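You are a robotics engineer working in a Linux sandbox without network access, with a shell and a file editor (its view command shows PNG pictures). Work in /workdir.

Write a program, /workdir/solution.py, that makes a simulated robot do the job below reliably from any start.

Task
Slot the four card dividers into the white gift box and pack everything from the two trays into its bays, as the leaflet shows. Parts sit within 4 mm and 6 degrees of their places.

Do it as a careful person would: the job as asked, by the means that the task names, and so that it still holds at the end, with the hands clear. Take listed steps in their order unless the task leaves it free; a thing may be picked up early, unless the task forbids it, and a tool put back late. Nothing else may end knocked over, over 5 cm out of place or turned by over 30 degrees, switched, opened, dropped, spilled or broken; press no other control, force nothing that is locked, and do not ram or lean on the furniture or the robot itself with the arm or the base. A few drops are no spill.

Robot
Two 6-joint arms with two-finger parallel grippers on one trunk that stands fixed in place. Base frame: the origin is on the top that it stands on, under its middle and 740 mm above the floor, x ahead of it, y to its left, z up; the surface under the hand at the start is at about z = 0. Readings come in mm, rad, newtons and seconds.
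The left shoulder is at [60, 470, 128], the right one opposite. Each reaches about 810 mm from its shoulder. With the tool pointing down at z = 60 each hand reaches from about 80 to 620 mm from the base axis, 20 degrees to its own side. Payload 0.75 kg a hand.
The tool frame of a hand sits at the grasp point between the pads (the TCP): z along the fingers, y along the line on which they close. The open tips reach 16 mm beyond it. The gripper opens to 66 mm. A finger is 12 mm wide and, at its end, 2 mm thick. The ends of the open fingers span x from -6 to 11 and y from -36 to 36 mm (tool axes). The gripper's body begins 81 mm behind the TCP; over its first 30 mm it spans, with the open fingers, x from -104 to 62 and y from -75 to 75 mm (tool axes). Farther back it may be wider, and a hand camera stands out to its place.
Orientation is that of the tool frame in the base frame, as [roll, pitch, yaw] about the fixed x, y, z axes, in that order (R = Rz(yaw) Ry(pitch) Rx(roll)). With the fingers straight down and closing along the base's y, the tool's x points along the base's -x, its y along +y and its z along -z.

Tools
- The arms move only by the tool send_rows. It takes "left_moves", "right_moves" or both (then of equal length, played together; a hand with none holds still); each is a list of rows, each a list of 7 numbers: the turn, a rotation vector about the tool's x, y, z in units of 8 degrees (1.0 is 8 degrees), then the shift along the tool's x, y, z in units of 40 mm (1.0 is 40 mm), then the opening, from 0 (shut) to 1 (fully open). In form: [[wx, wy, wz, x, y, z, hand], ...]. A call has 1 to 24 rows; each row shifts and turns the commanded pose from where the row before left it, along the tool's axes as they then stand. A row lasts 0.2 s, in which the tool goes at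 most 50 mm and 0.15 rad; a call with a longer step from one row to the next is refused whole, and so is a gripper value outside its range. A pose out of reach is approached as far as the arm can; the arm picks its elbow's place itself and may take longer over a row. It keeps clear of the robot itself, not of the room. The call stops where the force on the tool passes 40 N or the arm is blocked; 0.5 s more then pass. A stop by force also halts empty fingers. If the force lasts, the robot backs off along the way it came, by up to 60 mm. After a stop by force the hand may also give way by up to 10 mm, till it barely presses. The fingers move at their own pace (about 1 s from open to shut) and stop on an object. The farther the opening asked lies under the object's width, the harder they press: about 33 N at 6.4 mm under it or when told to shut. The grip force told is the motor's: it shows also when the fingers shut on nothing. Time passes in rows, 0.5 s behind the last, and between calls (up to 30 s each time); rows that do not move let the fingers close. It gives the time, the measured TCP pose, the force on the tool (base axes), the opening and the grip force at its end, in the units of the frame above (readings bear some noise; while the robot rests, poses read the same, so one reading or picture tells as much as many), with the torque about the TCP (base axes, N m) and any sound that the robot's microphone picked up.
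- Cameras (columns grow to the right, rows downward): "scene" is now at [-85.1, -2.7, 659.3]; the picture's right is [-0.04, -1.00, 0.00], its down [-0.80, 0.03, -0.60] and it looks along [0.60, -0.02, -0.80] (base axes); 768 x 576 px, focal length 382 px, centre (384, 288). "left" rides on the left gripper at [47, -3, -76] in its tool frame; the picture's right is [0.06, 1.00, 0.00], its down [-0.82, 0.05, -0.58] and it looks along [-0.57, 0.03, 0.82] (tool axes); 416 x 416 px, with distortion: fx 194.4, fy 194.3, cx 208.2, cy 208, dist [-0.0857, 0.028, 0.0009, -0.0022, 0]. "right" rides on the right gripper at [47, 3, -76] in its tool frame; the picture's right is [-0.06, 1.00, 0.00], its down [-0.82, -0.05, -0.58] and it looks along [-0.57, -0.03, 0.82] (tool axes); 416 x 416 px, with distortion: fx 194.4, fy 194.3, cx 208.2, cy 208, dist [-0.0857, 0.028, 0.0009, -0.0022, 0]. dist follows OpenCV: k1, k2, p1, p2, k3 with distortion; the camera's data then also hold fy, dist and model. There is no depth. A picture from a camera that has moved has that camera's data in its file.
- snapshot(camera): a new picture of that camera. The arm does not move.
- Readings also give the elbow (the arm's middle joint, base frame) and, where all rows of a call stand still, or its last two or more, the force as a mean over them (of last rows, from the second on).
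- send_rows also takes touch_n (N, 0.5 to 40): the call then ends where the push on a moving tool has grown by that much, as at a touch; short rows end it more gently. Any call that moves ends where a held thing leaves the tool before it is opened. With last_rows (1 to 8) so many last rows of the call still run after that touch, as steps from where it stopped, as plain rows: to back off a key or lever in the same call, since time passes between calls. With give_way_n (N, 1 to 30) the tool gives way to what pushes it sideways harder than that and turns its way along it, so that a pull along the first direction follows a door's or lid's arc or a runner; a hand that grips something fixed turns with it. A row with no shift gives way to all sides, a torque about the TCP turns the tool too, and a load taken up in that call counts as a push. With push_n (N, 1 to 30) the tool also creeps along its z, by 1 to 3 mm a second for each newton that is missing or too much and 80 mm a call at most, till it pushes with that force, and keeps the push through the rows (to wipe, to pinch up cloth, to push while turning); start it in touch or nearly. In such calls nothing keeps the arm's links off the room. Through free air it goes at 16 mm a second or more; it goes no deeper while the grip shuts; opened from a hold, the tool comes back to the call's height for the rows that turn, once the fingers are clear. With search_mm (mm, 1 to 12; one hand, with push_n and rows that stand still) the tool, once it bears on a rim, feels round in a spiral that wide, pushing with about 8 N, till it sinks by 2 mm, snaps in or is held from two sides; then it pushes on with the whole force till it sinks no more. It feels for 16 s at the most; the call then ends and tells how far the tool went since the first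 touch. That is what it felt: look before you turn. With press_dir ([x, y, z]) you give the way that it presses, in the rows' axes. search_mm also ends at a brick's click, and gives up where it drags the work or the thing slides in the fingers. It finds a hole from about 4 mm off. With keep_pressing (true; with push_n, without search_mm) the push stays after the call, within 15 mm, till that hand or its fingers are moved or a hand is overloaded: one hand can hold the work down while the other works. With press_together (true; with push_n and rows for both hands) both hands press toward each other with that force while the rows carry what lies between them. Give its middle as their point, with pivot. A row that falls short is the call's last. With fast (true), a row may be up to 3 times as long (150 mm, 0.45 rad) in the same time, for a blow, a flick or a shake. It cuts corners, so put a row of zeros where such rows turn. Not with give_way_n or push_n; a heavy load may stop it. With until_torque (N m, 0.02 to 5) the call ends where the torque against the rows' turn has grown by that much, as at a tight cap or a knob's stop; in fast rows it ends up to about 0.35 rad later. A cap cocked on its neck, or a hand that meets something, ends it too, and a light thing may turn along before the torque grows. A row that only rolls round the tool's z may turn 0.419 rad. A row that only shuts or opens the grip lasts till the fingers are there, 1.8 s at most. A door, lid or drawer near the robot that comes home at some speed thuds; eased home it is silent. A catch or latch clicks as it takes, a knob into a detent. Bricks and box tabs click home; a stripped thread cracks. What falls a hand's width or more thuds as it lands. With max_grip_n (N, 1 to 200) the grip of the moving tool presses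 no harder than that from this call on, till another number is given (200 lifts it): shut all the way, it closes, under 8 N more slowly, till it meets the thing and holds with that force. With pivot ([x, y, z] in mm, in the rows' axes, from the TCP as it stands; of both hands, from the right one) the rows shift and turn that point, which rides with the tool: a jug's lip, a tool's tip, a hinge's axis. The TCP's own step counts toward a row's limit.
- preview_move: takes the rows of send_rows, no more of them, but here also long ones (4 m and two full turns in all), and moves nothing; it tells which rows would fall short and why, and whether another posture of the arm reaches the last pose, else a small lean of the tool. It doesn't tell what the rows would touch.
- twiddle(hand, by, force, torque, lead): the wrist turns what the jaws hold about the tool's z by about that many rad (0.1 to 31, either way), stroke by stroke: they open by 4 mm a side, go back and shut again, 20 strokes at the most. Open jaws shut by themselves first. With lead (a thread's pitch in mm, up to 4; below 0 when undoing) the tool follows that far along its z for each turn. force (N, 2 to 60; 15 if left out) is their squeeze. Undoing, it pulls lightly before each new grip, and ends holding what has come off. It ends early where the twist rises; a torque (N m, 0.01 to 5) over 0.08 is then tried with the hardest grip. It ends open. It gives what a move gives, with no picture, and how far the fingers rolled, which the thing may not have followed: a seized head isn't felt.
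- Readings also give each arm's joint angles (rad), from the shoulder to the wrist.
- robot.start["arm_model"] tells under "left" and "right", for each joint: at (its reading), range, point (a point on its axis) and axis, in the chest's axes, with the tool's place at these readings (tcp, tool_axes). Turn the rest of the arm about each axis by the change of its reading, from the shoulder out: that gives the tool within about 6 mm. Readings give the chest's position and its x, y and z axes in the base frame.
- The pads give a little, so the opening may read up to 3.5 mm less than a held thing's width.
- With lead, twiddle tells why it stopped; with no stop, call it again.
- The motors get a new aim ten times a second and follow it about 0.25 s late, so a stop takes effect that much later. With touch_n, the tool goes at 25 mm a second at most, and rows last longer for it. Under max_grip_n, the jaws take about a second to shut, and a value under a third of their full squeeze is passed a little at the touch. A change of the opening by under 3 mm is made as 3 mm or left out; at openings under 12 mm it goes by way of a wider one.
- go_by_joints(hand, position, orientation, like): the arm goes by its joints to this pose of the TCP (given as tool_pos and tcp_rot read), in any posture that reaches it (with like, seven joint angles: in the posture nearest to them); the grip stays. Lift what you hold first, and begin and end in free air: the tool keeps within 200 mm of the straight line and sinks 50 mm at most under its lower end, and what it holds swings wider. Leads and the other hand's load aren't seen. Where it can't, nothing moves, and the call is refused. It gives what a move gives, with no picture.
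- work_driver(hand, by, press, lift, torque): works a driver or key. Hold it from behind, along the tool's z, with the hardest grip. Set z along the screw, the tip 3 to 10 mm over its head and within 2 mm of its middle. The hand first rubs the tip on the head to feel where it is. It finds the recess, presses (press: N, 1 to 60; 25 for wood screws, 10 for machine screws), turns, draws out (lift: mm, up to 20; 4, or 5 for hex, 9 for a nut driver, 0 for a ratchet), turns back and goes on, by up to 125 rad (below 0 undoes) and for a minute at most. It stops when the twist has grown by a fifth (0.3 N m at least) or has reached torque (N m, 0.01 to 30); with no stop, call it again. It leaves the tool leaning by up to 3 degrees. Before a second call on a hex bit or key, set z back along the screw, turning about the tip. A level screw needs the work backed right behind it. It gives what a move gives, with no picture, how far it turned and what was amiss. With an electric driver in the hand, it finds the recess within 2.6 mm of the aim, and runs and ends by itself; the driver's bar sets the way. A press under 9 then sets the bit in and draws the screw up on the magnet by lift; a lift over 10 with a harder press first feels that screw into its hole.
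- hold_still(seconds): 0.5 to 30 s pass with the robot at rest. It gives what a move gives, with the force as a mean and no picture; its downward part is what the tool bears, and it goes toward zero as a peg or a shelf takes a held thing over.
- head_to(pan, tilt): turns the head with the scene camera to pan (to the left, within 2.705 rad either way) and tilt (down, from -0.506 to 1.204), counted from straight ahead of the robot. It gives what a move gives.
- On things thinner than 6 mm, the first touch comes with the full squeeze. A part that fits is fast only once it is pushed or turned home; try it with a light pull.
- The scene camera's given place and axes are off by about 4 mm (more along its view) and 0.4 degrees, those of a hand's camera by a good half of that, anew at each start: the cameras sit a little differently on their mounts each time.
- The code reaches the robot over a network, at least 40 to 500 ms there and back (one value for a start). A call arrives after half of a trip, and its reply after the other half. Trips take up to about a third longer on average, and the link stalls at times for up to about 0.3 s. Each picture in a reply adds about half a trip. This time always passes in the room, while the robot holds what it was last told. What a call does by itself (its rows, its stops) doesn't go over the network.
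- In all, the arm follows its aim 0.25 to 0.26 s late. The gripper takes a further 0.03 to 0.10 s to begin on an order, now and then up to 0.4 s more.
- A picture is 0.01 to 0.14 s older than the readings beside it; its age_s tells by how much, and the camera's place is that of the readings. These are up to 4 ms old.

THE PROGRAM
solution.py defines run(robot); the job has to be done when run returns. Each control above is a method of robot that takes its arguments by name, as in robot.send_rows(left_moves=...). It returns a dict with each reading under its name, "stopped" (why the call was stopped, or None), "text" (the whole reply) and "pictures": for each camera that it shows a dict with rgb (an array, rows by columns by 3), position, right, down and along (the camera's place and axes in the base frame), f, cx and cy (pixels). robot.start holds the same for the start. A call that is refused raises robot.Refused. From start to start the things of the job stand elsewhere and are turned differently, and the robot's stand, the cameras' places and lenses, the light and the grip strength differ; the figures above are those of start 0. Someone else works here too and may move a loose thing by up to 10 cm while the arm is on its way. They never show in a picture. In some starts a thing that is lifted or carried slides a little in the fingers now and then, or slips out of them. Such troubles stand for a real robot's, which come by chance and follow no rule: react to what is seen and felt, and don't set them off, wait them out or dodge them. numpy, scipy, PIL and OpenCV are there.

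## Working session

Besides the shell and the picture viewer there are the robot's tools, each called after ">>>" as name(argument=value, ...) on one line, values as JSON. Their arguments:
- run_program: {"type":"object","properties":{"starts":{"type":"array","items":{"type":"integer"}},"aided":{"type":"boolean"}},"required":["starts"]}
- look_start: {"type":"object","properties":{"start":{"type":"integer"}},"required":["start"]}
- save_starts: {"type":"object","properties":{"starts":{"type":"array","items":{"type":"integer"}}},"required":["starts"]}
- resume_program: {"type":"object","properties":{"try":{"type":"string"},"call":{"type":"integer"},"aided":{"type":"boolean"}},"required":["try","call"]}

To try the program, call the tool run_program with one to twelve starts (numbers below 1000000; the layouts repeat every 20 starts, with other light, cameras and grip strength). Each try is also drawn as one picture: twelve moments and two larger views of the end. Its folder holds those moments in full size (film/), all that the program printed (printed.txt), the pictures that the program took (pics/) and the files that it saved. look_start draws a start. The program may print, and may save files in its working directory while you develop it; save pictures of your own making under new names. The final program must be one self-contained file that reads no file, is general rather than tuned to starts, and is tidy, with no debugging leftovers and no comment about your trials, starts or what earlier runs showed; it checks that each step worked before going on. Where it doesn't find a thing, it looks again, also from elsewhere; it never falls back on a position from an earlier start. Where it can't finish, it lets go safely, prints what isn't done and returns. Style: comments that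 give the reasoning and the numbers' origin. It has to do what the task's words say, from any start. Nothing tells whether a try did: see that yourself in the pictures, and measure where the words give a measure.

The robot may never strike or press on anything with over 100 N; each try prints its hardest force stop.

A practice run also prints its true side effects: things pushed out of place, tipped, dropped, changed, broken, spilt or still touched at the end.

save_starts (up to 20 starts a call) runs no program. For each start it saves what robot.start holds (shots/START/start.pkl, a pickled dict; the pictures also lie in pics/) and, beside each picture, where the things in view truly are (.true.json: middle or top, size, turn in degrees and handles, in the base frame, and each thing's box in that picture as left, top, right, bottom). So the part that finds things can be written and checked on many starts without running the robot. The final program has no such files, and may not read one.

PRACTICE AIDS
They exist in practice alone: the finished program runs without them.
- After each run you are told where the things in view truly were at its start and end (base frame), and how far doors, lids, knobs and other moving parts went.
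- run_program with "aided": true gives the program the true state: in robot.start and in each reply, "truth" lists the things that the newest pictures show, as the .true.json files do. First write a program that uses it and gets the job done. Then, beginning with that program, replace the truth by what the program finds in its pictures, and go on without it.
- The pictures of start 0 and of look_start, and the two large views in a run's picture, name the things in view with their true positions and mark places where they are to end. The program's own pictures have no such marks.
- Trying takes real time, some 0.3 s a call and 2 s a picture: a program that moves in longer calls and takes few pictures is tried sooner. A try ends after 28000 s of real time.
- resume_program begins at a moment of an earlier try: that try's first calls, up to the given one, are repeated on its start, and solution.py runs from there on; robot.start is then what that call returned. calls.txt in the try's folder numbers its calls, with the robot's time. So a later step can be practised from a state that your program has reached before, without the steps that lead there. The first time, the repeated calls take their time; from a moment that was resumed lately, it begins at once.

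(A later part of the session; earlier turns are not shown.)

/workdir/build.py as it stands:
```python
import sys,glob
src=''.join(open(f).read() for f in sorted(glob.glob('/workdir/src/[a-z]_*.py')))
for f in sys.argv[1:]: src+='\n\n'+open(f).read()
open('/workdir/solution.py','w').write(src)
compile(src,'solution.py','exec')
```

```bash
cd /workdir && cat src/k_job.py && cat ev.py
```

```text
# ----------------------------------------------------------------------------
# The job
# ----------------------------------------------------------------------------
BACK, FRONT = 33.25, -60.75           # the middles of the bays behind and before the long divider
BAYS = (104.9, 57.8, -11.25, -92.65)  # and from left to right
# The leaflet's steps in their order, with the places in the box. Within a step, what stands by a wall goes first.
PACKING = [
    ('short divider', 0, SLOTS_Y[2], 0), ('short divider', 0, SLOTS_Y[1], 0), ('short divider', 0, SLOTS_Y[0], 0),
    ('long divider', SLOT_X, 0, 0),
    ('tube', BACK, BAYS[0], 0), ('tube', BACK, BAYS[1], 0),
    ('charger', FRONT, BAYS[0], 0), ('charger', FRONT, BAYS[1], 0), ('insert', FRONT, BAYS[3], 0),
    ('dental kit', BACK, BAYS[2] + 29, 0), ('cotton buds', BACK, BAYS[2] - 29, 0), ('comb', BACK, BAYS[2], 0),
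    ('cable', FRONT, BAYS[2] + 21.25, 0), ('tea', FRONT, BAYS[2] - 21.25, 0),
    ('towel', BACK, BAYS[2] + 21, 16.5), ('towel', BACK, BAYS[2] - 21, 16.5),
    ('battery', BACK, BAYS[3] - 16, 0), ('battery', BACK, BAYS[3] + 16, 0),
    ('bottle', FRONT, BAYS[3] + HOLES[0], 0), ('bottle', FRONT, BAYS[3] + HOLES[1], 0),
]
# The pictures place a thing to within 1 mm, so these aims are tighter than the task's 4 mm.
# What would have to be taken out again for a correction need only be fair.
GOOD, FAIR = 2.0, 2.7


def lies_within(thing, place, distance):
    """Whether a thing rests within some mm of a place. The task allows 1.5 degrees for each mm."""
    T = inv(place.pose) @ thing.pose
    turn = tilt_of(T) if thing.shape.is_round else apart(pose(), T)[1]
    shift = np.linalg.norm(apply(T, thing.shape.middle) - thing.shape.middle)
    return max(shift, turn / 1.5) < distance and not thing.lost and not isinstance(thing.holder, Arm)


def beside(world, thing, place, packed):
    """The packed things that lie next to a place, in the same layer."""
    return [other for other in neighbours(world, thing, place.pose)
            if other in packed and packed[other].local[2, 3] == place.local[2, 3]]


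def make_room(rig, thing, place, packed):
    """Where the things beside a place leave a gap of less than 2 mm, draw them outward, clear of the back ribs."""
    for other in beside(rig.world, thing, place, packed) * 2:
        home = packed[other]
        if other.kind not in TALL and gap([(thing.shape, place.pose)], [other.body]) < 2:
            outward = np.copysign(1.5, (home.local - place.local)[1, 3])
            ease(rig, other, Place(home.holder, home.local @ pose(-0.8, outward)))


def advance(rig, thing, place, packed):
    """Do the next thing that brings a thing nearer to its place."""
    world = rig.world
    easy = thing.holder is world.box and thing.kind not in SNUG + TALL
    if easy and lies_within(thing, place, 9) and tilt_of(thing.pose) < 4 and ease(rig, thing, place):
        return
    if thing.holder not in rig.arms:
        make_room(rig, thing, place, packed)
    goal = centred(world, thing, place)
    if carry(rig, thing, goal):
        return
    if not lies_within(thing, place, 25):
        clear = None if thing.kind.endswith('divider') else clearing(world, thing)
        thing.lost = clear is not None and ease(rig, thing, clear)
    elif easy and ease(rig, thing, goal):
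        return
    raise Trouble('no hand can take the %s to its place' % thing.kind)


def pack(rig, thing, place, packed, leeway):
    """Bring a thing to its place. After any trouble, take stock again and go on from how things then stand.

    The leeway, in mm, widens with each correction.
    """
    trouble = None
    for _ in range(14):
        try:
            if trouble:
                withdraw(rig)
                review(rig)
                set_aside(rig, thing)
            trouble = None
            if lies_within(thing, place, leeway):
                return
            leeway += 0.5 * lies_within(thing, place, 9)
            advance(rig, thing, place, packed)
        except Trouble as news:
            trouble = news
    if not lies_within(thing, place, 9):
        raise trouble or Trouble('the %s does not stay in its place' % thing.kind)


def pack_step(rig, step, packed):
    """Pack the nearest thing that is left of a step's kind, and set right what that has nudged."""
    world, (kind, x, y, z) = rig.world, step
    place = Place(world.box, pose(x, y, FLOOR + z))
    left = [thing for thing in world.of_kind(kind) if thing not in packed]
    if not left:
        raise Trouble('no %s was found' % kind)
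    thing = min(left, key=lambda thing: apart(thing.pose, world.box.pose)[0])
    pack(rig, thing, place, packed, FAIR if kind in SNUG + TALL else GOOD)
    packed[thing] = place
    for other in beside(world, thing, place, packed):
        pack(rig, other, packed[other], packed, FAIR)


def look_over(rig, packed):
    """Look into the packed box from both hands, and set right what has shifted and can still be got at."""
    world = rig.world
    for thing in packed:
        world.loosen(thing.at, resting(thing.shape, thing.pose, 0.7, 0.4))
    for arm in rig.arms:
        rig.park(rig.other(arm))
        for x, y in ((BACK, 50), (FRONT, 20)):
            rig.travel(arm, viewpoint(arm, apply(world.box.pose, (x, arm.sign * y, 30)), 0, 0, 230))
            rig.follow([arm], world.box)
    for thing, place in packed.items():
        covered = len(neighbours(world, thing, place.pose)) > len(beside(world, thing, place, packed))
        if thing.kind == 'towel' or not (covered or thing.kind in SNUG):
            pack(rig, thing, place, packed, FAIR + 0.5)


def finish(rig):
    """Put down what is still held, and take the hands away."""
    withdraw(rig)
    for arm in rig.arms:
        thing = rig.held(arm)
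        if thing is not None:
            T = pose(125, arm.sign * 90)
            rig.travel(arm, raised(T, 20) @ inv(thing.local))
            rig.creep(arm, T @ inv(thing.local))
            rig.fingers(arm, OPEN)
            rig.world.hand_over(thing, None)
        rig.park(arm)


def run(robot):
    rig, packed = Rig(robot), {}
    try:
        take_stock(rig)
        for step in PACKING:
            pack_step(rig, step, packed)
        look_over(rig, packed)
    except Trouble as trouble:
        left = ', '.join(step[0] for step in PACKING[len(packed):])
        print('Stopped: %s. Not packed: %s.' % (trouble, left or 'nothing'))
    try:
        finish(rig)
    except Trouble as trouble:
        print('The hands could not be taken away: %s.' % trouble)
    for thing, place in packed.items():
        if not lies_within(thing, place, 4):
            print('The %s does not seem to sit exactly in its place.' % thing.kind)
"""ev.py run : true end offsets from the targets (aided runs: last look's truth)"""
import sys,glob,pickle,numpy as np,re
T={'short divider':[(0,81.3),(0,34.3),(0,-56.8)],'long divider':[(-27.5,0)],'bottle insert':[(-60.75,-92.65)],'gift bottle':[(-60.75,-108.75),(-60.75,-76.55)],'spare battery':[(33.25,-108.2),(33.25,-76.2)],'travel charger':[(-60.75,104.9),(-60.75,57.8)],'cream gift tube':[(33.25,104.9),(33.25,57.8)],'coiled cable':[(-60.75,10)],'tea carton':[(-60.75,-32.5)]}
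S={'short divider':'sd','long divider':'ld','bottle insert':'ins','gift bottle':'bot','spare battery':'bat','travel charger':'chg','cream gift tube':'tube','coiled cable':'cab','tea carton':'tea'}
def rep(name,things,yaw=None):
    b=[t for t in things if t[0]=='white gift box'][0]
    if yaw is None: yaw=np.mean([t[2]+(0 if t[0]=='short divider' else 90) for t in things if 'divider' in t[0] or t is b]+[b[2]+90]*2)
    a=np.radians(yaw);R=np.array([[np.cos(a),np.sin(a)],[-np.sin(a),np.cos(a)]]);out=[];worst=0
    for n in T:
      for q in T[n]:
        c=[(R@(np.array(t[1][:2])-b[1][:2])-q,t) for t in things if t[0]==n]
        if not c: out.append(S[n]+' ?');continue
        d,t=min(c,key=lambda x:np.linalg.norm(x[0]));dy=(t[2]+(0 if n=='short divider' else 90)-yaw+90)%180-90
        e=np.linalg.norm(d);worst=max(worst,e)
        if e>1.5 or abs(dy)>2.5 and S[n]!='bot': out.append('%s(%.1f,%.1f%s)%s'%(S[n],*d,' %d°'%round(dy) if abs(dy)>2.5 else '','!!' if e>4 else '!' if e>3 else ''))
    print(name,'worst %.1f'%worst,' '.join(out))
if __name__=='__main__':
  for run in sorted(glob.glob('runs/%s_start*'%sys.argv[1]),key=lambda s:int(s.split('start')[1])):
    f=sorted(glob.glob(run+'/look*.npz'))[-1];d=pickle.loads(np.load(f)['d'].tobytes());tr=d['truth']
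    if not tr: continue
    tr=tr['things'] if isinstance(tr,dict) else tr
    L=[t for t in d['after']['things'] if t['kind']=='box'][0]['local']
    rep(run[5:],[(t['name'],np.array(t['centre']),t['yaw']) for t in tr],np.degrees(np.arctan2(L[1,0],L[0,0])))
```

```bash
cd /workdir && python3 build.py shim.py && cp -r src src_027 && tail -3 solution.py && df -h /workdir | tail -1 && du -sh runs
```

```text
            elif n<UNTIL: _ps(rig,step,packed)
    _run(Counting(robot))
wrap(None,'look_over',lambda *a:log('== look over'))
/dev/vda        252G  9.6G   72G  12% /
8.0G	runs
```

>>> run_program(starts=[20,21,22,23,24,25,26,27,28,29], aided=true)

```text
start 20: the program crashed; ended at 1136 s after 673 calls; force stops 0; side effects: gb tube1 is still touched; picture: runs/027_start20/film.png
truly, at the start (base frame, mm): white gift box middle [377.0, -21.0, 31.0], turned -78.0 degrees; short divider middle [442.0, 290.0, 22.0], turned -90.0 degrees; short divider middle [410.0, 290.0, 22.0], turned -90.0 degrees; short divider middle [378.0, 291.0, 22.0], turned -90.0 degrees; long divider middle [475.0, 290.0, 22.0], turned -90.0 degrees; bottle insert middle [259.0, 204.0, 19.0], turned -90.0 degrees; gift bottle middle [255.0, -384.0, 46.0], turned -87.0 degrees; gift bottle middle [258.0, -444.0, 46.0], turned -87.0 degrees; spare battery middle [287.0, 399.0, 36.0], turned -90.0 degrees; travel charger middle [322.0, 283.0, 16.0], turned -90.0 degrees; cream gift tube middle [418.0, -223.0, 18.0], turned -87.0 degrees; spare battery middle [286.0, 341.0, 36.0], turned -90.0 degrees; travel charger middle [258.0, 284.0, 16.0], turned -90.0 degrees; cream gift tube middle [422.0, -287.0, 18.0], turned -87.0 degrees; coiled cable middle [325.0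, 203.0, 13.0], turned 0.0 degrees; tea carton middle [329.0, -411.0, 19.0], turned 3.0 degrees
truly, at the end (base frame, mm): white gift box middle [378.0, -22.0, 31.0], turned -77.0 degrees; short divider middle [359.0, 57.0, 22.0], turned 13.0 degrees; short divider middle [370.0, 11.0, 22.0], turned 13.0 degrees; short divider middle [390.0, -77.0, 22.0], turned 13.0 degrees; long divider middle [351.0, -28.0, 22.0], turned -77.0 degrees; bottle insert middle [259.0, 203.0, 19.0], turned -90.0 degrees; gift bottle middle [255.0, -384.0, 46.0], turned -87.0 degrees; gift bottle middle [258.0, -444.0, 46.0], turned -87.0 degrees; spare battery middle [287.0, 399.0, 36.0], turned -90.0 degrees; travel charger middle [322.0, 283.0, 16.0], turned -90.0 degrees; cream gift tube middle [384.0, 89.0, 18.0], turned -77.0 degrees; spare battery middle [286.0, 341.0, 36.0], turned -90.0 degrees; travel charger middle [258.0, 284.0, 16.0], turned -90.0 degrees; cream gift tube middle [455.0, 40.0, 213.0], turned -76.0 degrees; coiled cable middle [325.0, 203.0, 13.0], turned 0.0 degrees; tea carton middle [329.0, -411.0, 19.0], turned 3.0 degrees
Traceback (most recent call last):
  File "solution.py", line 2316, in run
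    _run(Counting(robot))
    ~~~~^^^^^^^^^^^^^^^^^
  File "solution.py", line 2191, in run
    pack_step(rig, step, packed)
    ~~~~~~~~~^^^^^^^^^^^^^^^^^^^
  File "solution.py", line 2266, in g
    r=f(*a,**k)
  File "solution.py", line 2150, in pack_step
    pack(rig, thing, place, packed, FAIR if kind in SNUG + TALL else GOOD)
    ~~~~^^^^^^^^^^^^^^^^^^^^^^^^^^^^^^^^^^^^^^^^^^^^^^^^^^^^^^^^^^^^^^^^^^
  File "solution.py", line 2129, in pack
    review(rig)
    ~~~~~~^^^^^
  File "solution.py", line 1495, in review
    rig.park(arm)
    ~~~~~~~~^^^^^
  File "solution.py", line 1287, in park
    self.travel(arm, T)
    ~~~~~~~~~~~^^^^^^^^
  File "solution.py", line 1281, in travel
    self.move(arm, [A, *(within_reach(arm, X) for X in way if arm.elbow_out(X) > 55), B, T])
    ~~~~~~~~~^^^^^^^^^^^^^^^^^^^^^^^^^^^^^^^^^^^^^^^^^^^^^^^^^^^^^^^^^^^^^^^^^^^^^^^^^^^^^^^
  File "solution.py", line 1227, in move
    self.send(arm, waypoints, pace)
    ~~~~~~~~~^^^^^^^^^^^^^^^^^^^^^^
  File "solution.py", line 2266, in g
    r=f(*a,**k)
  File "solution.py", line 1221, in send
    reply = self.call('send_rows', **{arm.side + '_moves': rows[first:first + 24]}, **options)
  File "solution.py", line 1200, in call
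    arm.read(reply)
    ~~~~~~~~^^^^^^^
  File "solution.py", line 621, in read
    self.pose = self.true(self.q)
                ~~~~~~~~~^^^^^^^^
  File "solution.py", line 653, in true
    return self.stand() @ self.chain(q + self.error[:6])[0] @ twist(self.error[18:])
                                     ~~^~~~~~~~~~~~~~~~
TypeError: unsupported operand type(s) for +: 'NoneType' and 'float'

start 21: the program ran to its end; ended at 2331 s after 1393 calls; force stops 0; side effects: none; picture: runs/027_start21/film.png
truly, at the start (base frame, mm): white gift box middle [342.0, -49.0, 31.0], turned -92.0 degrees; short divider middle [439.0, 248.0, 22.0], turned -91.0 degrees; short divider middle [407.0, 248.0, 22.0], turned -91.0 degrees; short divider middle [375.0, 249.0, 22.0], turned -91.0 degrees; long divider middle [471.0, 247.0, 22.0], turned -91.0 degrees; bottle insert middle [255.0, 164.0, 19.0], turned -91.0 degrees; gift bottle middle [251.0, -383.0, 46.0], turned -92.0 degrees; gift bottle middle [250.0, -443.0, 46.0], turned -92.0 degrees; spare battery middle [285.0, 359.0, 36.0], turned -91.0 degrees; travel charger middle [318.0, 242.0, 16.0], turned -91.0 degrees; cream gift tube middle [426.0, -235.0, 18.0], turned -92.0 degrees; spare battery middle [284.0, 301.0, 36.0], turned -91.0 degrees; travel charger middle [254.0, 244.0, 16.0], turned -91.0 degrees; cream gift tube middle [425.0, -299.0, 18.0], turned -92.0 degrees; coiled cable middle [321.0, 162.0, 13.0], turned -1.0 degrees; tea carton middle [323.0, -415.0, 19.0], turned -2.0 degrees
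truly, at the end (base frame, mm): white gift box middle [340.0, -46.0, 31.0], turned -92.0 degrees; short divider middle [341.0, 34.0, 22.0], turned -2.0 degrees; short divider middle [340.0, -12.0, 22.0], turned -2.0 degrees; short divider middle [338.0, -103.0, 22.0], turned -2.0 degrees; long divider middle [313.0, -46.0, 22.0], turned -91.0 degrees; bottle insert middle [277.0, -137.0, 19.0], turned -91.0 degrees; gift bottle middle [277.0, -153.0, 46.0], turned -92.0 degrees; gift bottle middle [277.0, -121.0, 46.0], turned -91.0 degrees; spare battery middle [371.0, -124.0, 36.0], turned -92.0 degrees; travel charger middle [283.0, 61.0, 16.0], turned -94.0 degrees; cream gift tube middle [374.0, 58.0, 18.0], turned -91.0 degrees; spare battery middle [370.0, -156.0, 36.0], turned -91.0 degrees; travel charger middle [282.0, 13.0, 16.0], turned -92.0 degrees; cream gift tube middle [373.0, 10.0, 18.0], turned -89.0 degrees; coiled cable middle [279.0, -34.0, 13.0], turned -92.0 degrees; tea carton middle [278.0, -78.0, 19.0], turned -90.0 degrees

start 22: the program ran to its end; ended at 2871 s after 1686 calls; force stops 0; side effects: none; picture: runs/027_start22/film.png
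truly, at the start (base frame, mm): white gift box middle [323.0, -42.0, 31.0], turned -90.0 degrees; short divider middle [433.0, 265.0, 22.0], turned -87.0 degrees; short divider middle [401.0, 263.0, 22.0], turned -87.0 degrees; short divider middle [369.0, 261.0, 22.0], turned -87.0 degrees; long divider middle [465.0, 266.0, 22.0], turned -87.0 degrees; bottle insert middle [255.0, 168.0, 19.0], turned -87.0 degrees; gift bottle middle [252.0, -422.0, 46.0], turned -91.0 degrees; gift bottle middle [251.0, -482.0, 46.0], turned -91.0 degrees; spare battery middle [272.0, 365.0, 36.0], turned -87.0 degrees; travel charger middle [313.0, 251.0, 16.0], turned -87.0 degrees; cream gift tube middle [425.0, -272.0, 18.0], turned -91.0 degrees; spare battery middle [275.0, 307.0, 36.0], turned -87.0 degrees; travel charger middle [249.0, 248.0, 16.0], turned -87.0 degrees; cream gift tube middle [424.0, -336.0, 18.0], turned -91.0 degrees; coiled cable middle [321.0, 171.0, 13.0], turned 3.0 degrees; tea carton middle [323.0, -453.0, 19.0], turned -1.0 degrees
truly, at the end (base frame, mm): white gift box middle [321.0, -36.0, 31.0], turned -90.0 degrees; short divider middle [321.0, 45.0, 22.0], turned 0.0 degrees; short divider middle [321.0, -1.0, 22.0], turned 0.0 degrees; short divider middle [320.0, -93.0, 22.0], turned 0.0 degrees; long divider middle [293.0, -36.0, 22.0], turned -90.0 degrees; bottle insert middle [258.0, -128.0, 19.0], turned -92.0 degrees; gift bottle middle [258.0, -144.0, 46.0], turned -91.0 degrees; gift bottle middle [259.0, -112.0, 46.0], turned -85.0 degrees; spare battery middle [352.0, -114.0, 36.0], turned -90.0 degrees; travel charger middle [262.0, 70.0, 16.0], turned -90.0 degrees; cream gift tube middle [355.0, 64.0, 18.0], turned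 -84.0 degrees; spare battery middle [353.0, -145.0, 36.0], turned -90.0 degrees; travel charger middle [261.0, 23.0, 16.0], turned -90.0 degrees; cream gift tube middle [352.0, 22.0, 18.0], turned -89.0 degrees; coiled cable middle [261.0, -25.0, 13.0], turned -91.0 degrees; tea carton middle [260.0, -69.0, 19.0], turned -90.0 degrees
The tube does not seem to sit exactly in its place.

start 23: the program ran to its end; ended at 2551 s after 1409 calls; force stops 0; side effects: none; picture: runs/027_start23/film.png
truly, at the start (base frame, mm): white gift box middle [339.0, -73.0, 31.0], turned -95.0 degrees; short divider middle [437.0, 267.0, 22.0], turned -92.0 degrees; short divider middle [405.0, 268.0, 22.0], turned -92.0 degrees; short divider middle [373.0, 269.0, 22.0], turned -92.0 degrees; long divider middle [470.0, 266.0, 22.0], turned -92.0 degrees; bottle insert middle [252.0, 185.0, 19.0], turned -92.0 degrees; gift bottle middle [254.0, -425.0, 46.0], turned -91.0 degrees; gift bottle middle [254.0, -485.0, 46.0], turned -91.0 degrees; spare battery middle [284.0, 380.0, 36.0], turned -92.0 degrees; travel charger middle [317.0, 263.0, 16.0], turned -92.0 degrees; cream gift tube middle [427.0, -274.0, 18.0], turned -91.0 degrees; spare battery middle [283.0, 322.0, 36.0], turned -92.0 degrees; travel charger middle [253.0, 265.0, 16.0], turned -92.0 degrees; cream gift tube middle [426.0, -338.0, 18.0], turned -91.0 degrees; coiled cable middle [318.0, 183.0, 13.0], turned -2.0 degrees; tea carton middle [326.0, -455.0, 19.0], turned -1.0 degrees
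truly, at the end (base frame, mm): white gift box middle [336.0, -68.0, 31.0], turned -95.0 degrees; short divider middle [343.0, 13.0, 22.0], turned -5.0 degrees; short divider middle [339.0, -34.0, 22.0], turned -5.0 degrees; short divider middle [331.0, -124.0, 22.0], turned -5.0 degrees; long divider middle [309.0, -66.0, 22.0], turned -95.0 degrees; bottle insert middle [268.0, -156.0, 19.0], turned -95.0 degrees; gift bottle middle [266.0, -171.0, 46.0], turned -95.0 degrees; gift bottle middle [270.0, -140.0, 46.0], turned -95.0 degrees; spare battery middle [363.0, -148.0, 36.0], turned -95.0 degrees; travel charger middle [284.0, 40.0, 16.0], turned -95.0 degrees; cream gift tube middle [374.0, 31.0, 18.0], turned -91.0 degrees; spare battery middle [361.0, -178.0, 36.0], turned -95.0 degrees; travel charger middle [281.0, -7.0, 16.0], turned -95.0 degrees; cream gift tube middle [373.0, -13.0, 18.0], turned -93.0 degrees; coiled cable middle [278.0, -51.0, 13.0], turned -95.0 degrees; tea carton middle [274.0, -96.0, 19.0], turned -95.0 degrees

start 24: the program ran to its end; ended at 2438 s after 1399 calls; force stops 0; side effects: none; picture: runs/027_start24/film.png
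truly, at the start (base frame, mm): white gift box middle [364.0, -41.0, 31.0], turned -95.0 degrees; short divider middle [440.0, 265.0, 22.0], turned -90.0 degrees; short divider middle [408.0, 265.0, 22.0], turned -90.0 degrees; short divider middle [376.0, 265.0, 22.0], turned -90.0 degrees; long divider middle [473.0, 265.0, 22.0], turned -90.0 degrees; bottle insert middle [258.0, 177.0, 19.0], turned -90.0 degrees; gift bottle middle [260.0, -390.0, 46.0], turned -90.0 degrees; gift bottle middle [260.0, -450.0, 46.0], turned -90.0 degrees; spare battery middle [284.0, 373.0, 36.0], turned -90.0 degrees; travel charger middle [320.0, 257.0, 16.0], turned -90.0 degrees; cream gift tube middle [431.0, -237.0, 18.0], turned -90.0 degrees; spare battery middle [284.0, 315.0, 36.0], turned -90.0 degrees; travel charger middle [256.0, 257.0, 16.0], turned -90.0 degrees; cream gift tube middle [431.0, -301.0, 18.0], turned -90.0 degrees; coiled cable middle [324.0, 177.0, 13.0], turned 0.0 degrees; tea carton middle [332.0, -420.0, 19.0], turned 0.0 degrees
truly, at the end (base frame, mm): white gift box middle [361.0, -40.0, 31.0], turned -95.0 degrees; short divider middle [368.0, 42.0, 22.0], turned -5.0 degrees; short divider middle [364.0, -5.0, 22.0], turned -5.0 degrees; short divider middle [356.0, -96.0, 22.0], turned -5.0 degrees; long divider middle [334.0, -37.0, 22.0], turned -95.0 degrees; bottle insert middle [293.0, -126.0, 19.0], turned -97.0 degrees; gift bottle middle [290.0, -142.0, 46.0], turned -95.0 degrees; gift bottle middle [295.0, -111.0, 46.0], turned -95.0 degrees; spare battery middle [387.0, -121.0, 36.0], turned -95.0 degrees; travel charger middle [311.0, 68.0, 16.0], turned -91.0 degrees; cream gift tube middle [402.0, 63.0, 18.0],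 turned -94.0 degrees; spare battery middle [384.0, -151.0, 36.0], turned -95.0 degrees; travel charger middle [305.0, 23.0, 16.0], turned -95.0 degrees; cream gift tube middle [399.0, 14.0, 18.0], turned -92.0 degrees; coiled cable middle [303.0, -23.0, 13.0], turned -95.0 degrees; tea carton middle [298.0, -67.0, 19.0], turned -96.0 degrees

start 25: the program crashed; ended at 1234 s after 672 calls; force stops 0; side effects: gb tube1 is still touched; picture: runs/027_start25/film.png
truly, at the start (base frame, mm): white gift box middle [335.0, -43.0, 31.0], turned -89.0 degrees; short divider middle [438.0, 262.0, 22.0], turned -91.0 degrees; short divider middle [406.0, 263.0, 22.0], turned -91.0 degrees; short divider middle [374.0, 263.0, 22.0], turned -91.0 degrees; long divider middle [471.0, 262.0, 22.0], turned -91.0 degrees; bottle insert middle [255.0, 177.0, 19.0], turned -91.0 degrees; gift bottle middle [250.0, -381.0, 46.0], turned -93.0 degrees; gift bottle middle [246.0, -441.0, 46.0], turned -93.0 degrees; spare battery middle [284.0, 372.0, 36.0], turned -91.0 degrees; travel charger middle [318.0, 256.0, 16.0], turned -91.0 degrees; cream gift tube middle [429.0, -239.0, 18.0], turned -93.0 degrees; spare battery middle [283.0, 314.0, 36.0], turned -91.0 degrees; travel charger middle [254.0, 257.0, 16.0], turned -91.0 degrees; cream gift tube middle [425.0, -303.0, 18.0], turned -93.0 degrees; coiled cable middle [321.0, 176.0, 13.0], turned -1.0 degrees; tea carton middle [320.0, -416.0, 19.0], turned -3.0 degrees
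truly, at the end (base frame, mm): white gift box middle [333.0, -49.0, 31.0], turned -91.0 degrees; short divider middle [334.0, 32.0, 22.0], turned -1.0 degrees; short divider middle [333.0, -16.0, 22.0], turned -1.0 degrees; short divider middle [332.0, -106.0, 22.0], turned -1.0 degrees; long divider middle [306.0, -50.0, 22.0], turned -91.0 degrees; bottle insert middle [255.0, 177.0, 19.0], turned -91.0 degrees; gift bottle middle [250.0, -381.0, 46.0], turned -93.0 degrees; spare battery middle [284.0, 372.0, 36.0], turned -91.0 degrees; travel charger middle [319.0, 256.0, 16.0], turned -91.0 degrees; spare battery middle [283.0, 314.0, 36.0], turned -91.0 degrees; travel charger middle [255.0, 257.0, 16.0], turned -91.0 degrees; cream gift tube middle [133.0, 105.0, 288.0], turned -93.0 degrees; tea carton middle [320.0, -416.0, 19.0], turned -3.0 degrees; dental kit carton middle [423.0, -359.0, 13.0], turned -93.0 degrees; comb carton middle [420.0, -408.0, 13.0], turned -93.0 degrees; cotton bud carton middle [417.0, -458.0, 13.0], turned -93.0 degrees
Traceback (most recent call last):
  File "solution.py", line 2316, in run
    _run(Counting(robot))
    ~~~~^^^^^^^^^^^^^^^^^
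  File "solution.py", line 2191, in run
    pack_step(rig, step, packed)
    ~~~~~~~~~^^^^^^^^^^^^^^^^^^^
  File "solution.py", line 2266, in g
    r=f(*a,**k)
  File "solution.py", line 2150, in pack_step
    pack(rig, thing, place, packed, FAIR if kind in SNUG + TALL else GOOD)
    ~~~~^^^^^^^^^^^^^^^^^^^^^^^^^^^^^^^^^^^^^^^^^^^^^^^^^^^^^^^^^^^^^^^^^^
  File "solution.py", line 2130, in pack
    set_aside(rig, thing)
    ~~~~~~~~~^^^^^^^^^^^^
  File "solution.py", line 2038, in set_aside
    deliver(rig, thing, stopovers(rig.world, thing))
    ~~~~~~~^^^^^^^^^^^^^^^^^^^^^^^^^^^^^^^^^^^^^^^^^
  File "solution.py", line 2018, in deliver
    return delivery.run()
           ~~~~~~~~~~~~^^
  File "solution.py", line 1982, in run
    self.approach()
    ~~~~~~~~~~~~~^^
  File "solution.py", line 1937, in approach
    rig.travel(arm, within_reach(arm, self.aim(98 if self.place.holder else self.bottom() + 30)))
    ~~~~~~~~~~^^^^^^^^^^^^^^^^^^^^^^^^^^^^^^^^^^^^^^^^^^^^^^^^^^^^^^^^^^^^^^^^^^^^^^^^^^^^^^^^^^^
  File "solution.py", line 1281, in travel
    self.move(arm, [A, *(within_reach(arm, X) for X in way if arm.elbow_out(X) > 55), B, T])
    ~~~~~~~~~^^^^^^^^^^^^^^^^^^^^^^^^^^^^^^^^^^^^^^^^^^^^^^^^^^^^^^^^^^^^^^^^^^^^^^^^^^^^^^^
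  File "solution.py", line 1227, in move
    self.send(arm, waypoints, pace)
    ~~~~~~~~~^^^^^^^^^^^^^^^^^^^^^^
  File "solution.py", line 2266, in g
    r=f(*a,**k)
  File "solution.py", line 1221, in send
    reply = self.call('send_rows', **{arm.side + '_moves': rows[first:first + 24]}, **options)
  File "solution.py", line 1200, in call
    arm.read(reply)
    ~~~~~~~~^^^^^^^
  File "solution.py", line 621, in read
    self.pose = self.true(self.q)
                ~~~~~~~~~^^^^^^^^
  File "solution.py", line 653, in true
    return self.stand() @ self.chain(q + self.error[:6])[0] @ twist(self.error[18:])
                                     ~~^~~~~~~~~~~~~~~~
TypeError: unsupported operand type(s) for +: 'NoneType' and 'float'

start 26: the program ran to its end; ended at 2279 s after 1482 calls; force stops 0; side effects: none; picture: runs/027_start26/film.png
truly, at the start (base frame, mm): white gift box middle [326.0, -45.0, 31.0], turned -93.0 degrees; short divider middle [439.0, 249.0, 22.0], turned -90.0 degrees; short divider middle [407.0, 249.0, 22.0], turned -90.0 degrees; short divider middle [375.0, 250.0, 22.0], turned -90.0 degrees; long divider middle [472.0, 249.0, 22.0], turned -90.0 degrees; bottle insert middle [256.0, 163.0, 19.0], turned -90.0 degrees; gift bottle middle [245.0, -389.0, 46.0], turned -95.0 degrees; gift bottle middle [240.0, -449.0, 46.0], turned -95.0 degrees; spare battery middle [284.0, 358.0, 36.0], turned -90.0 degrees; travel charger middle [319.0, 242.0, 16.0], turned -90.0 degrees; cream gift tube middle [428.0, -252.0, 18.0], turned -95.0 degrees; spare battery middle [283.0, 300.0, 36.0], turned -90.0 degrees; travel charger middle [255.0, 243.0, 16.0], turned -90.0 degrees; cream gift tube middle [423.0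, -315.0, 18.0], turned -95.0 degrees; coiled cable middle [322.0, 162.0, 13.0], turned 0.0 degrees; tea carton middle [314.0, -425.0, 19.0], turned -5.0 degrees
truly, at the end (base frame, mm): white gift box middle [327.0, -20.0, 31.0], turned -90.0 degrees; short divider middle [328.0, 61.0, 22.0], turned 0.0 degrees; short divider middle [327.0, 14.0, 22.0], turned 0.0 degrees; short divider middle [327.0, -77.0, 22.0], turned -1.0 degrees; long divider middle [300.0, -20.0, 22.0], turned -90.0 degrees; bottle insert middle [265.0, -112.0, 19.0], turned -91.0 degrees; gift bottle middle [265.0, -128.0, 46.0], turned -91.0 degrees; gift bottle middle [265.0, -96.0, 46.0], turned -91.0 degrees; spare battery middle [360.0, -98.0, 36.0], turned -90.0 degrees; travel charger middle [267.0, 84.0, 16.0], turned -90.0 degrees; cream gift tube middle [359.0, 85.0, 18.0], turned -90.0 degrees; spare battery middle [360.0, -130.0, 36.0], turned -91.0 degrees; travel charger middle [268.0, 38.0, 16.0], turned -90.0 degrees; cream gift tube middle [360.0, 37.0, 18.0], turned -88.0 degrees; coiled cable middle [266.0, -9.0, 13.0], turned -89.0 degrees; tea carton middle [267.0, -53.0, 19.0], turned -90.0 degrees
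The battery does not seem to sit exactly in its place.

start 27: the program ran to its end; ended at 2514 s after 1424 calls; force stops 0; side effects: none; picture: runs/027_start27/film.png
truly, at the start (base frame, mm): white gift box middle [340.0, -36.0, 31.0], turned -85.0 degrees; short divider middle [436.0, 261.0, 22.0], turned -89.0 degrees; short divider middle [404.0, 261.0, 22.0], turned -89.0 degrees; short divider middle [372.0, 260.0, 22.0], turned -89.0 degrees; long divider middle [468.0, 262.0, 22.0], turned -89.0 degrees; bottle insert middle [255.0, 170.0, 19.0], turned -89.0 degrees; gift bottle middle [250.0, -387.0, 46.0], turned -89.0 degrees; gift bottle middle [251.0, -447.0, 46.0], turned -89.0 degrees; spare battery middle [278.0, 367.0, 36.0], turned -89.0 degrees; travel charger middle [316.0, 251.0, 16.0], turned -89.0 degrees; cream gift tube middle [419.0, -233.0, 18.0], turned -89.0 degrees; spare battery middle [279.0, 309.0, 36.0], turned -89.0 degrees; travel charger middle [252.0, 250.0, 16.0], turned -89.0 degrees; cream gift tube middle [420.0, -297.0, 18.0], turned -89.0 degrees; coiled cable middle [321.0, 171.0, 13.0], turned 1.0 degrees; tea carton middle [322.0, -417.0, 19.0], turned 1.0 degrees
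truly, at the end (base frame, mm): white gift box middle [336.0, -32.0, 31.0], turned -84.0 degrees; short divider middle [327.0, 48.0, 22.0], turned 6.0 degrees; short divider middle [332.0, 2.0, 22.0], turned 6.0 degrees; short divider middle [342.0, -89.0, 22.0], turned 6.0 degrees; long divider middle [308.0, -35.0, 22.0], turned -84.0 degrees; bottle insert middle [286.0, -131.0, 19.0], turned -84.0 degrees; gift bottle middle [289.0, -147.0, 46.0], turned -84.0 degrees; gift bottle middle [285.0, -116.0, 46.0], turned -85.0 degrees; spare battery middle [377.0, -105.0, 36.0], turned -84.0 degrees; travel charger middle [266.0, 65.0, 16.0], turned -83.0 degrees; cream gift tube middle [356.0, 76.0, 18.0], turned -84.0 degrees; spare battery middle [380.0, -136.0, 36.0], turned -84.0 degrees; travel charger middle [271.0, 19.0, 16.0], turned -84.0 degrees; cream gift tube middle [361.0, 29.0, 18.0], turned -87.0 degrees; coiled cable middle [273.0, -29.0, 13.0], turned -83.0 degrees; tea carton middle [279.0, -71.0, 19.0], turned -84.0 degrees

start 28: the program ran to its end; ended at 2983 s after 1460 calls; force stops 0; side effects: none; picture: runs/027_start28/film.png
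truly, at the start (base frame, mm): white gift box middle [321.0, -40.0, 31.0], turned -90.0 degrees; short divider middle [440.0, 265.0, 22.0], turned -90.0 degrees; short divider middle [408.0, 265.0, 22.0], turned -90.0 degrees; short divider middle [376.0, 265.0, 22.0], turned -90.0 degrees; long divider middle [473.0, 265.0, 22.0], turned -90.0 degrees; bottle insert middle [258.0, 177.0, 19.0], turned -90.0 degrees; gift bottle middle [251.0, -391.0, 46.0], turned -91.0 degrees; gift bottle middle [250.0, -451.0, 46.0], turned -91.0 degrees; spare battery middle [284.0, 373.0, 36.0], turned -90.0 degrees; travel charger middle [320.0, 257.0, 16.0], turned -90.0 degrees; cream gift tube middle [424.0, -241.0, 18.0], turned -91.0 degrees; spare battery middle [284.0, 315.0, 36.0], turned -90.0 degrees; travel charger middle [256.0, 257.0, 16.0], turned -90.0 degrees; cream gift tube middle [423.0, -305.0, 18.0], turned -91.0 degrees; coiled cable middle [324.0, 177.0, 13.0], turned 0.0 degrees; tea carton middle [323.0, -422.0, 19.0], turned -1.0 degrees
truly, at the end (base frame, mm): white gift box middle [319.0, -39.0, 31.0], turned -90.0 degrees; short divider middle [319.0, 43.0, 22.0], turned 0.0 degrees; short divider middle [320.0, -4.0, 22.0], turned 0.0 degrees; short divider middle [319.0, -96.0, 22.0], turned 0.0 degrees; long divider middle [292.0, -39.0, 22.0], turned -90.0 degrees; bottle insert middle [257.0, -131.0, 19.0], turned -92.0 degrees; gift bottle middle [257.0, -146.0, 46.0], turned -90.0 degrees; gift bottle middle [258.0, -115.0, 46.0], turned -91.0 degrees; spare battery middle [353.0, -117.0, 36.0], turned -90.0 degrees; travel charger middle [260.0, 66.0, 16.0], turned -89.0 degrees; cream gift tube middle [352.0, 66.0, 18.0], turned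 -90.0 degrees; spare battery middle [352.0, -147.0, 36.0], turned -90.0 degrees; travel charger middle [260.0, 19.0, 16.0], turned -90.0 degrees; cream gift tube middle [352.0, 17.0, 18.0], turned -87.0 degrees; coiled cable middle [259.0, -28.0, 13.0], turned -90.0 degrees; tea carton middle [259.0, -73.0, 19.0], turned -90.0 degrees

start 29: the program ran to its end; ended at 2337 s after 1415 calls; force stops 0; side effects: none; picture: runs/027_start29/film.png
truly, at the start (base frame, mm): white gift box middle [335.0, -40.0, 31.0], turned -90.0 degrees; short divider middle [431.0, 250.0, 22.0], turned -90.0 degrees; short divider middle [399.0, 250.0, 22.0], turned -90.0 degrees; short divider middle [367.0, 250.0, 22.0], turned -90.0 degrees; long divider middle [464.0, 250.0, 22.0], turned -90.0 degrees; bottle insert middle [250.0, 161.0, 19.0], turned -90.0 degrees; gift bottle middle [243.0, -373.0, 46.0], turned -93.0 degrees; gift bottle middle [240.0, -432.0, 46.0], turned -93.0 degrees; spare battery middle [275.0, 357.0, 36.0], turned -90.0 degrees; travel charger middle [311.0, 241.0, 16.0], turned -90.0 degrees; cream gift tube middle [421.0, -229.0, 18.0], turned -93.0 degrees; spare battery middle [275.0, 299.0, 36.0], turned -90.0 degrees; travel charger middle [247.0, 241.0, 16.0], turned -90.0 degrees; cream gift tube middle [418.0, -292.0, 18.0], turned -93.0 degrees; coiled cable middle [316.0, 161.0, 13.0], turned 0.0 degrees; tea carton middle [313.0, -406.0, 19.0], turned -3.0 degrees
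truly, at the end (base frame, mm): white gift box middle [330.0, -38.0, 31.0], turned -89.0 degrees; short divider middle [329.0, 44.0, 22.0], turned 1.0 degrees; short divider middle [330.0, -3.0, 22.0], turned 1.0 degrees; short divider middle [332.0, -94.0, 22.0], turned 1.0 degrees; long divider middle [303.0, -38.0, 22.0], turned -89.0 degrees; bottle insert middle [271.0, -131.0, 19.0], turned -90.0 degrees; gift bottle middle [271.0, -146.0, 46.0], turned -89.0 degrees; gift bottle middle [271.0, -115.0, 46.0], turned -90.0 degrees; spare battery middle [366.0, -115.0, 36.0], turned -89.0 degrees; travel charger middle [270.0, 66.0, 16.0], turned -88.0 degrees; cream gift tube middle [361.0, 69.0, 18.0], turned -88.0 degrees; spare battery middle [365.0, -146.0, 36.0], turned -89.0 degrees; travel charger middle [270.0, 19.0, 16.0], turned -89.0 degrees; cream gift tube middle [362.0, 19.0, 18.0], turned -87.0 degrees; coiled cable middle [270.0, -27.0, 13.0], turned -89.0 degrees; tea carton middle [271.0, -71.0, 19.0], turned -89.0 degrees
```

```bash
cd /workdir && python3 ev.py 027; for s in 20 25; do echo "--- $s"; tail -25 runs/027_start$s/log.txt | cut -c1-200; tail -4 runs/027_start$s/calls.txt | cut -c1-400; done
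```

```text
027_start20 worst 484.4 ins(-4.9,338.6 -13°)!! bot(-140.1,-216.6 -10°)!! bot(-140.1,-248.8 -10°)!! bat(-41.8,482.6 -13°)!! bat(-41.8,450.6 -13°)!! chg(74.4,204.9 -13°)!! chg(74.4,252.0 -13°)!! tube(-2.6,1.9)! tube(28.7,-24.8)!! cab(59.4,221.2 77°)!! tea(-74.0,-335.7 80°)!!
027_start21 worst 1.9 sd(-0.8,-1.3) chg(1.4,0.8 -3°) tube(-1.6,-0.2) tube(-1.5,-1.1)
027_start22 worst 4.7 ins(-1.8,0.3) bot(-1.7,0.4) bat(-1.8,-1.6) tube(0.2,-4.7 6°)!! tube(-2.5,0.4)
027_start23 worst 4.6 chg(1.1,-1.4) tube(-3.3,-3.2 4°)!! cab(1.6,2.3)
027_start24 worst 2.4 bat(-0.3,-2.2) chg(1.5,-1.7 4°) tube(-1.4,1.3) tube(-0.1,-0.7 3°) cab(1.5,1.9)
027_start25 worst 478.6 ins(-19.7,317.8)!! bot(-18.7,-224.1)!! bot(-18.7,-256.3)!! bat(-87.1,470.6)!! bat(-87.1,438.6)!! chg(-20.5,200.2)!! chg(-20.5,247.3)!! tube(-222.7,30.1)!! tube(-222.7,77.2)!! cab ? tea(51.7,-334.6 88°)!!
027_start26 worst 1.9 bat(0.4,-1.6) bat(0.2,-1.6) tube(-1.9,0.3)
027_start27 worst 2.4 bot(2.3,-0.9) bot(1.5,-1.8) chg(1.0,-1.3) tube(-2.4,0.5) tube(-2.2,0.3 -3°) cab(-1.6,-0.6)
027_start28 worst 2.6 bat(1.8,-1.3) tube(-1.6,0.5) tube(-1.0,-1.4 4°) tea(1.2,-2.3)
027_start29 worst 2.2 bot(0.2,1.6) bat(1.6,-1.3) chg(2.2,-0.1) chg(1.6,0.1) tube(-0.7,1.6) cab(0.9,1.9)
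--- 20
[643 1085s] look 187 scene fit 0.81 innov 0.1 0.00 
[643 1085s] route 0.6 s [34.8 57.8  4.   0.   0.   0. ]
[643 1085s] == take tube left [122.8  -1.2  14.1] grip [-26.2   0.   23.3] [ 0.4 -8.3 -0.2] w 23.5
[645 1091s] look 188 left fit 0.55 innov 0.3 0.12 long :0.03
[645 1091s]  follow tube 0.76/123 on 1.00 TRUE [-242.5   78.3   14.1] yaw -13 tilt 2 est [-243.3   78.    14.2]
[648 1095s] look 189 left fit 0.67 innov 0.4 0.11 
[648 1095s]  follow tube 0.88/130 on 1.00 TRUE [-242.5   78.6   14.1] yaw -13 tilt 2 est [-243.5   78.5   14.2]
[655 1105s] look 190 left fit 0.83 innov 0.1 0.02 
[655 1105s]  follow tube 0.86/135 on 1.00 TRUE [-242.5   78.6   14.1] yaw -13 tilt 2 est [-243.6   78.4   14.3]
[656 1108s] gripped 22.8 9.1 [ 0.6  2.7 -1.1  0.5  0.4  0.2]
[658 1112s] release [ 0.8 -0.   9.6  0.  10.   0. ] bottom 9.2 at [34.8 57.8  4. ]
[662 1121s] look 191 right fit 0.76 innov 0.2 0.18 
[662 1121s] look 192 left fit 0.78 innov 0.4 0.24 
[662 1121s]  follow tube 0.37/196 on 0.81 TRUE [ 55.1  38.6 157. ] yaw -1 tilt 7 est [ 55.8  39.1 157. ]
[662 1121s] inspect z 140.6 off [ 19.4 -19.8   1.6  -4.5  -3.4   1.1] miss 20.7 slid 1.8 inhand [-1.2  1.5 -0.6]
[662 1121s] TROUBLE the left arm cannot reach [377.  38. 163.]
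[667 1130s] look 193 scene fit 0.79 innov 0.1 0.01 
[667 1130s] release [0. 0. 0. 0. 0. 0.] bottom 1.3 at [125.   0.   0.]
[670 1132s] look 194 left fit 0.78 innov 0.3 0.11 
[670 1132s] CHASED tube from 0.36 by [ 0.7 -1.3 -1.1 -0.5 -0.1 -2.2]
[670 1132s] look 195 left fit 0.82 innov 0.2 0.03 
[670 1132s]  follow tube 0.68/101 on 0.85 TRUE [ 61.9  33.  175. ] yaw 0 tilt 8 est [ 64.   31.2 173.8]
[670 1132s] inspect z 158.3 off [307.3  21.3   3.2  -8.5   3.7  12. ] miss 311.8 slid 5.2 inhand [-1.9  2.9 -0.5]
[670 1132s] release [0. 0. 0. 0. 0. 0.] bottom 1.3 at [125.   0.   0.]
[670 1132s] TROUBLE the left arm cannot reach [ 97.  -0. 180.]
670 1132.2 s snapshot
671 1133.8 s send_rows
672 1135.0 s send_rows
673 1135.9 s send_rows
--- 25
[635 1156s] inspect z 100.0 off [ 1.6 21.7  0.2  5.  -0.  -0.1] miss 21.6 slid 0.2 inhand [-5.1  4.4 -4.3]
[636 1162s] TROUBLE the tube does not go into its place
[640 1172s] look 198 scene fit 0.78 innov 0.1 0.01 
[640 1172s] release [0. 0. 0. 0. 0. 0.] bottom 1.3 at [125.   0.   0.]
[643 1180s] look 199 right fit 0.57 innov 0.0 0.00 box:0.17
[643 1180s]  follow tube 0.46/112 on 1.00 TRUE [-208.6   39.2   40.2] yaw 1 tilt 7 est [-207.1   38.4   39. ]
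[643 1180s] inspect z 27.4 off [-2.5 -3.9 -0.1 -0.4  0.2  0. ] miss 3.9 slid 0.3 inhand [-5.1  4.1 -4.2]
[650 1190s] look 200 right fit 0.50 innov 0.0 0.00 box:0.08
[650 1190s]  follow tube 0.46/109 on 1.00 TRUE [-206.5   38.2   31.2] yaw 0 tilt 7 est [-205.5   38.    29.2]
[650 1190s] inspect z 17.7 off [-0.9 -4.3 -0.2 -0.3  0.4 -0.2] miss 4.4 slid 0.2 inhand [-5.2  4.2 -4.2]
[653 1194s] look 201 right fit 0.50 innov 0.0 0.00 box:0.07
[653 1194s]  follow tube 0.50/110 on 1.00 TRUE [-206.5   38.2   30.2] yaw 0 tilt 7 est [-205.3   38.1   28.7]
[653 1194s] inspect z 17.1 off [-0.7 -4.2 -0.1 -0.3  0.3 -0.2] miss 4.3 slid 0.2 inhand [-5.2  4.4 -4.2]
[657 1204s] look 202 right fit 0.56 innov 0.3 0.33 
[657 1204s]  follow tube 0.43/109 on 1.00 TRUE [-202.6   83.3  214. ] yaw 0 tilt 3 est [-199.7   81.5  212.6]
[657 1204s] inspect z 200.3 off [ 6.6 41.2  0.9  8.7 -1.  -1.3] miss 42.0 slid 0.1 inhand [-5.2  4.5 -4.2]
[662 1218s] look 203 right fit 0.50 innov 0.0 0.00 box:0.12
[662 1218s]  follow tube 0.50/109 on 1.00 TRUE [-207.4   34.8   27.1] yaw 0 tilt 8 est [-206.3   34.1   25. ]
[662 1218s] inspect z 13.5 off [-1.5 -8.2 -0.1 -1.6  0.3 -0.8] miss 8.9 slid 0.1 inhand [-5.2  4.6 -4.3]
[665 1222s] look 204 right fit 0.50 innov 0.0 0.00 box:0.10
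[665 1222s]  follow tube 0.49/109 on 1.00 TRUE [-207.3   32.8   25.1] yaw 0 tilt 9 est [-205.8   31.2   23.9]
[665 1222s] inspect z 12.3 off [ -1.1 -11.2  -0.1  -2.2   0.3  -0.9] miss 11.8 slid 0.1 inhand [-5.3  4.7 -4.3]
[666 1226s] TROUBLE the tube does not go into its place
[671 1232s] look 205 scene fit 0.88 innov 0.0 0.00 
[671 1232s] release [0. 0. 0. 0. 0. 0.] bottom 1.3 at [125.   0.   0.]
669 1230.0 s send_rows
670 1231.7 s send_rows
671 1231.9 s snapshot
672 1233.4 s send_rows
```

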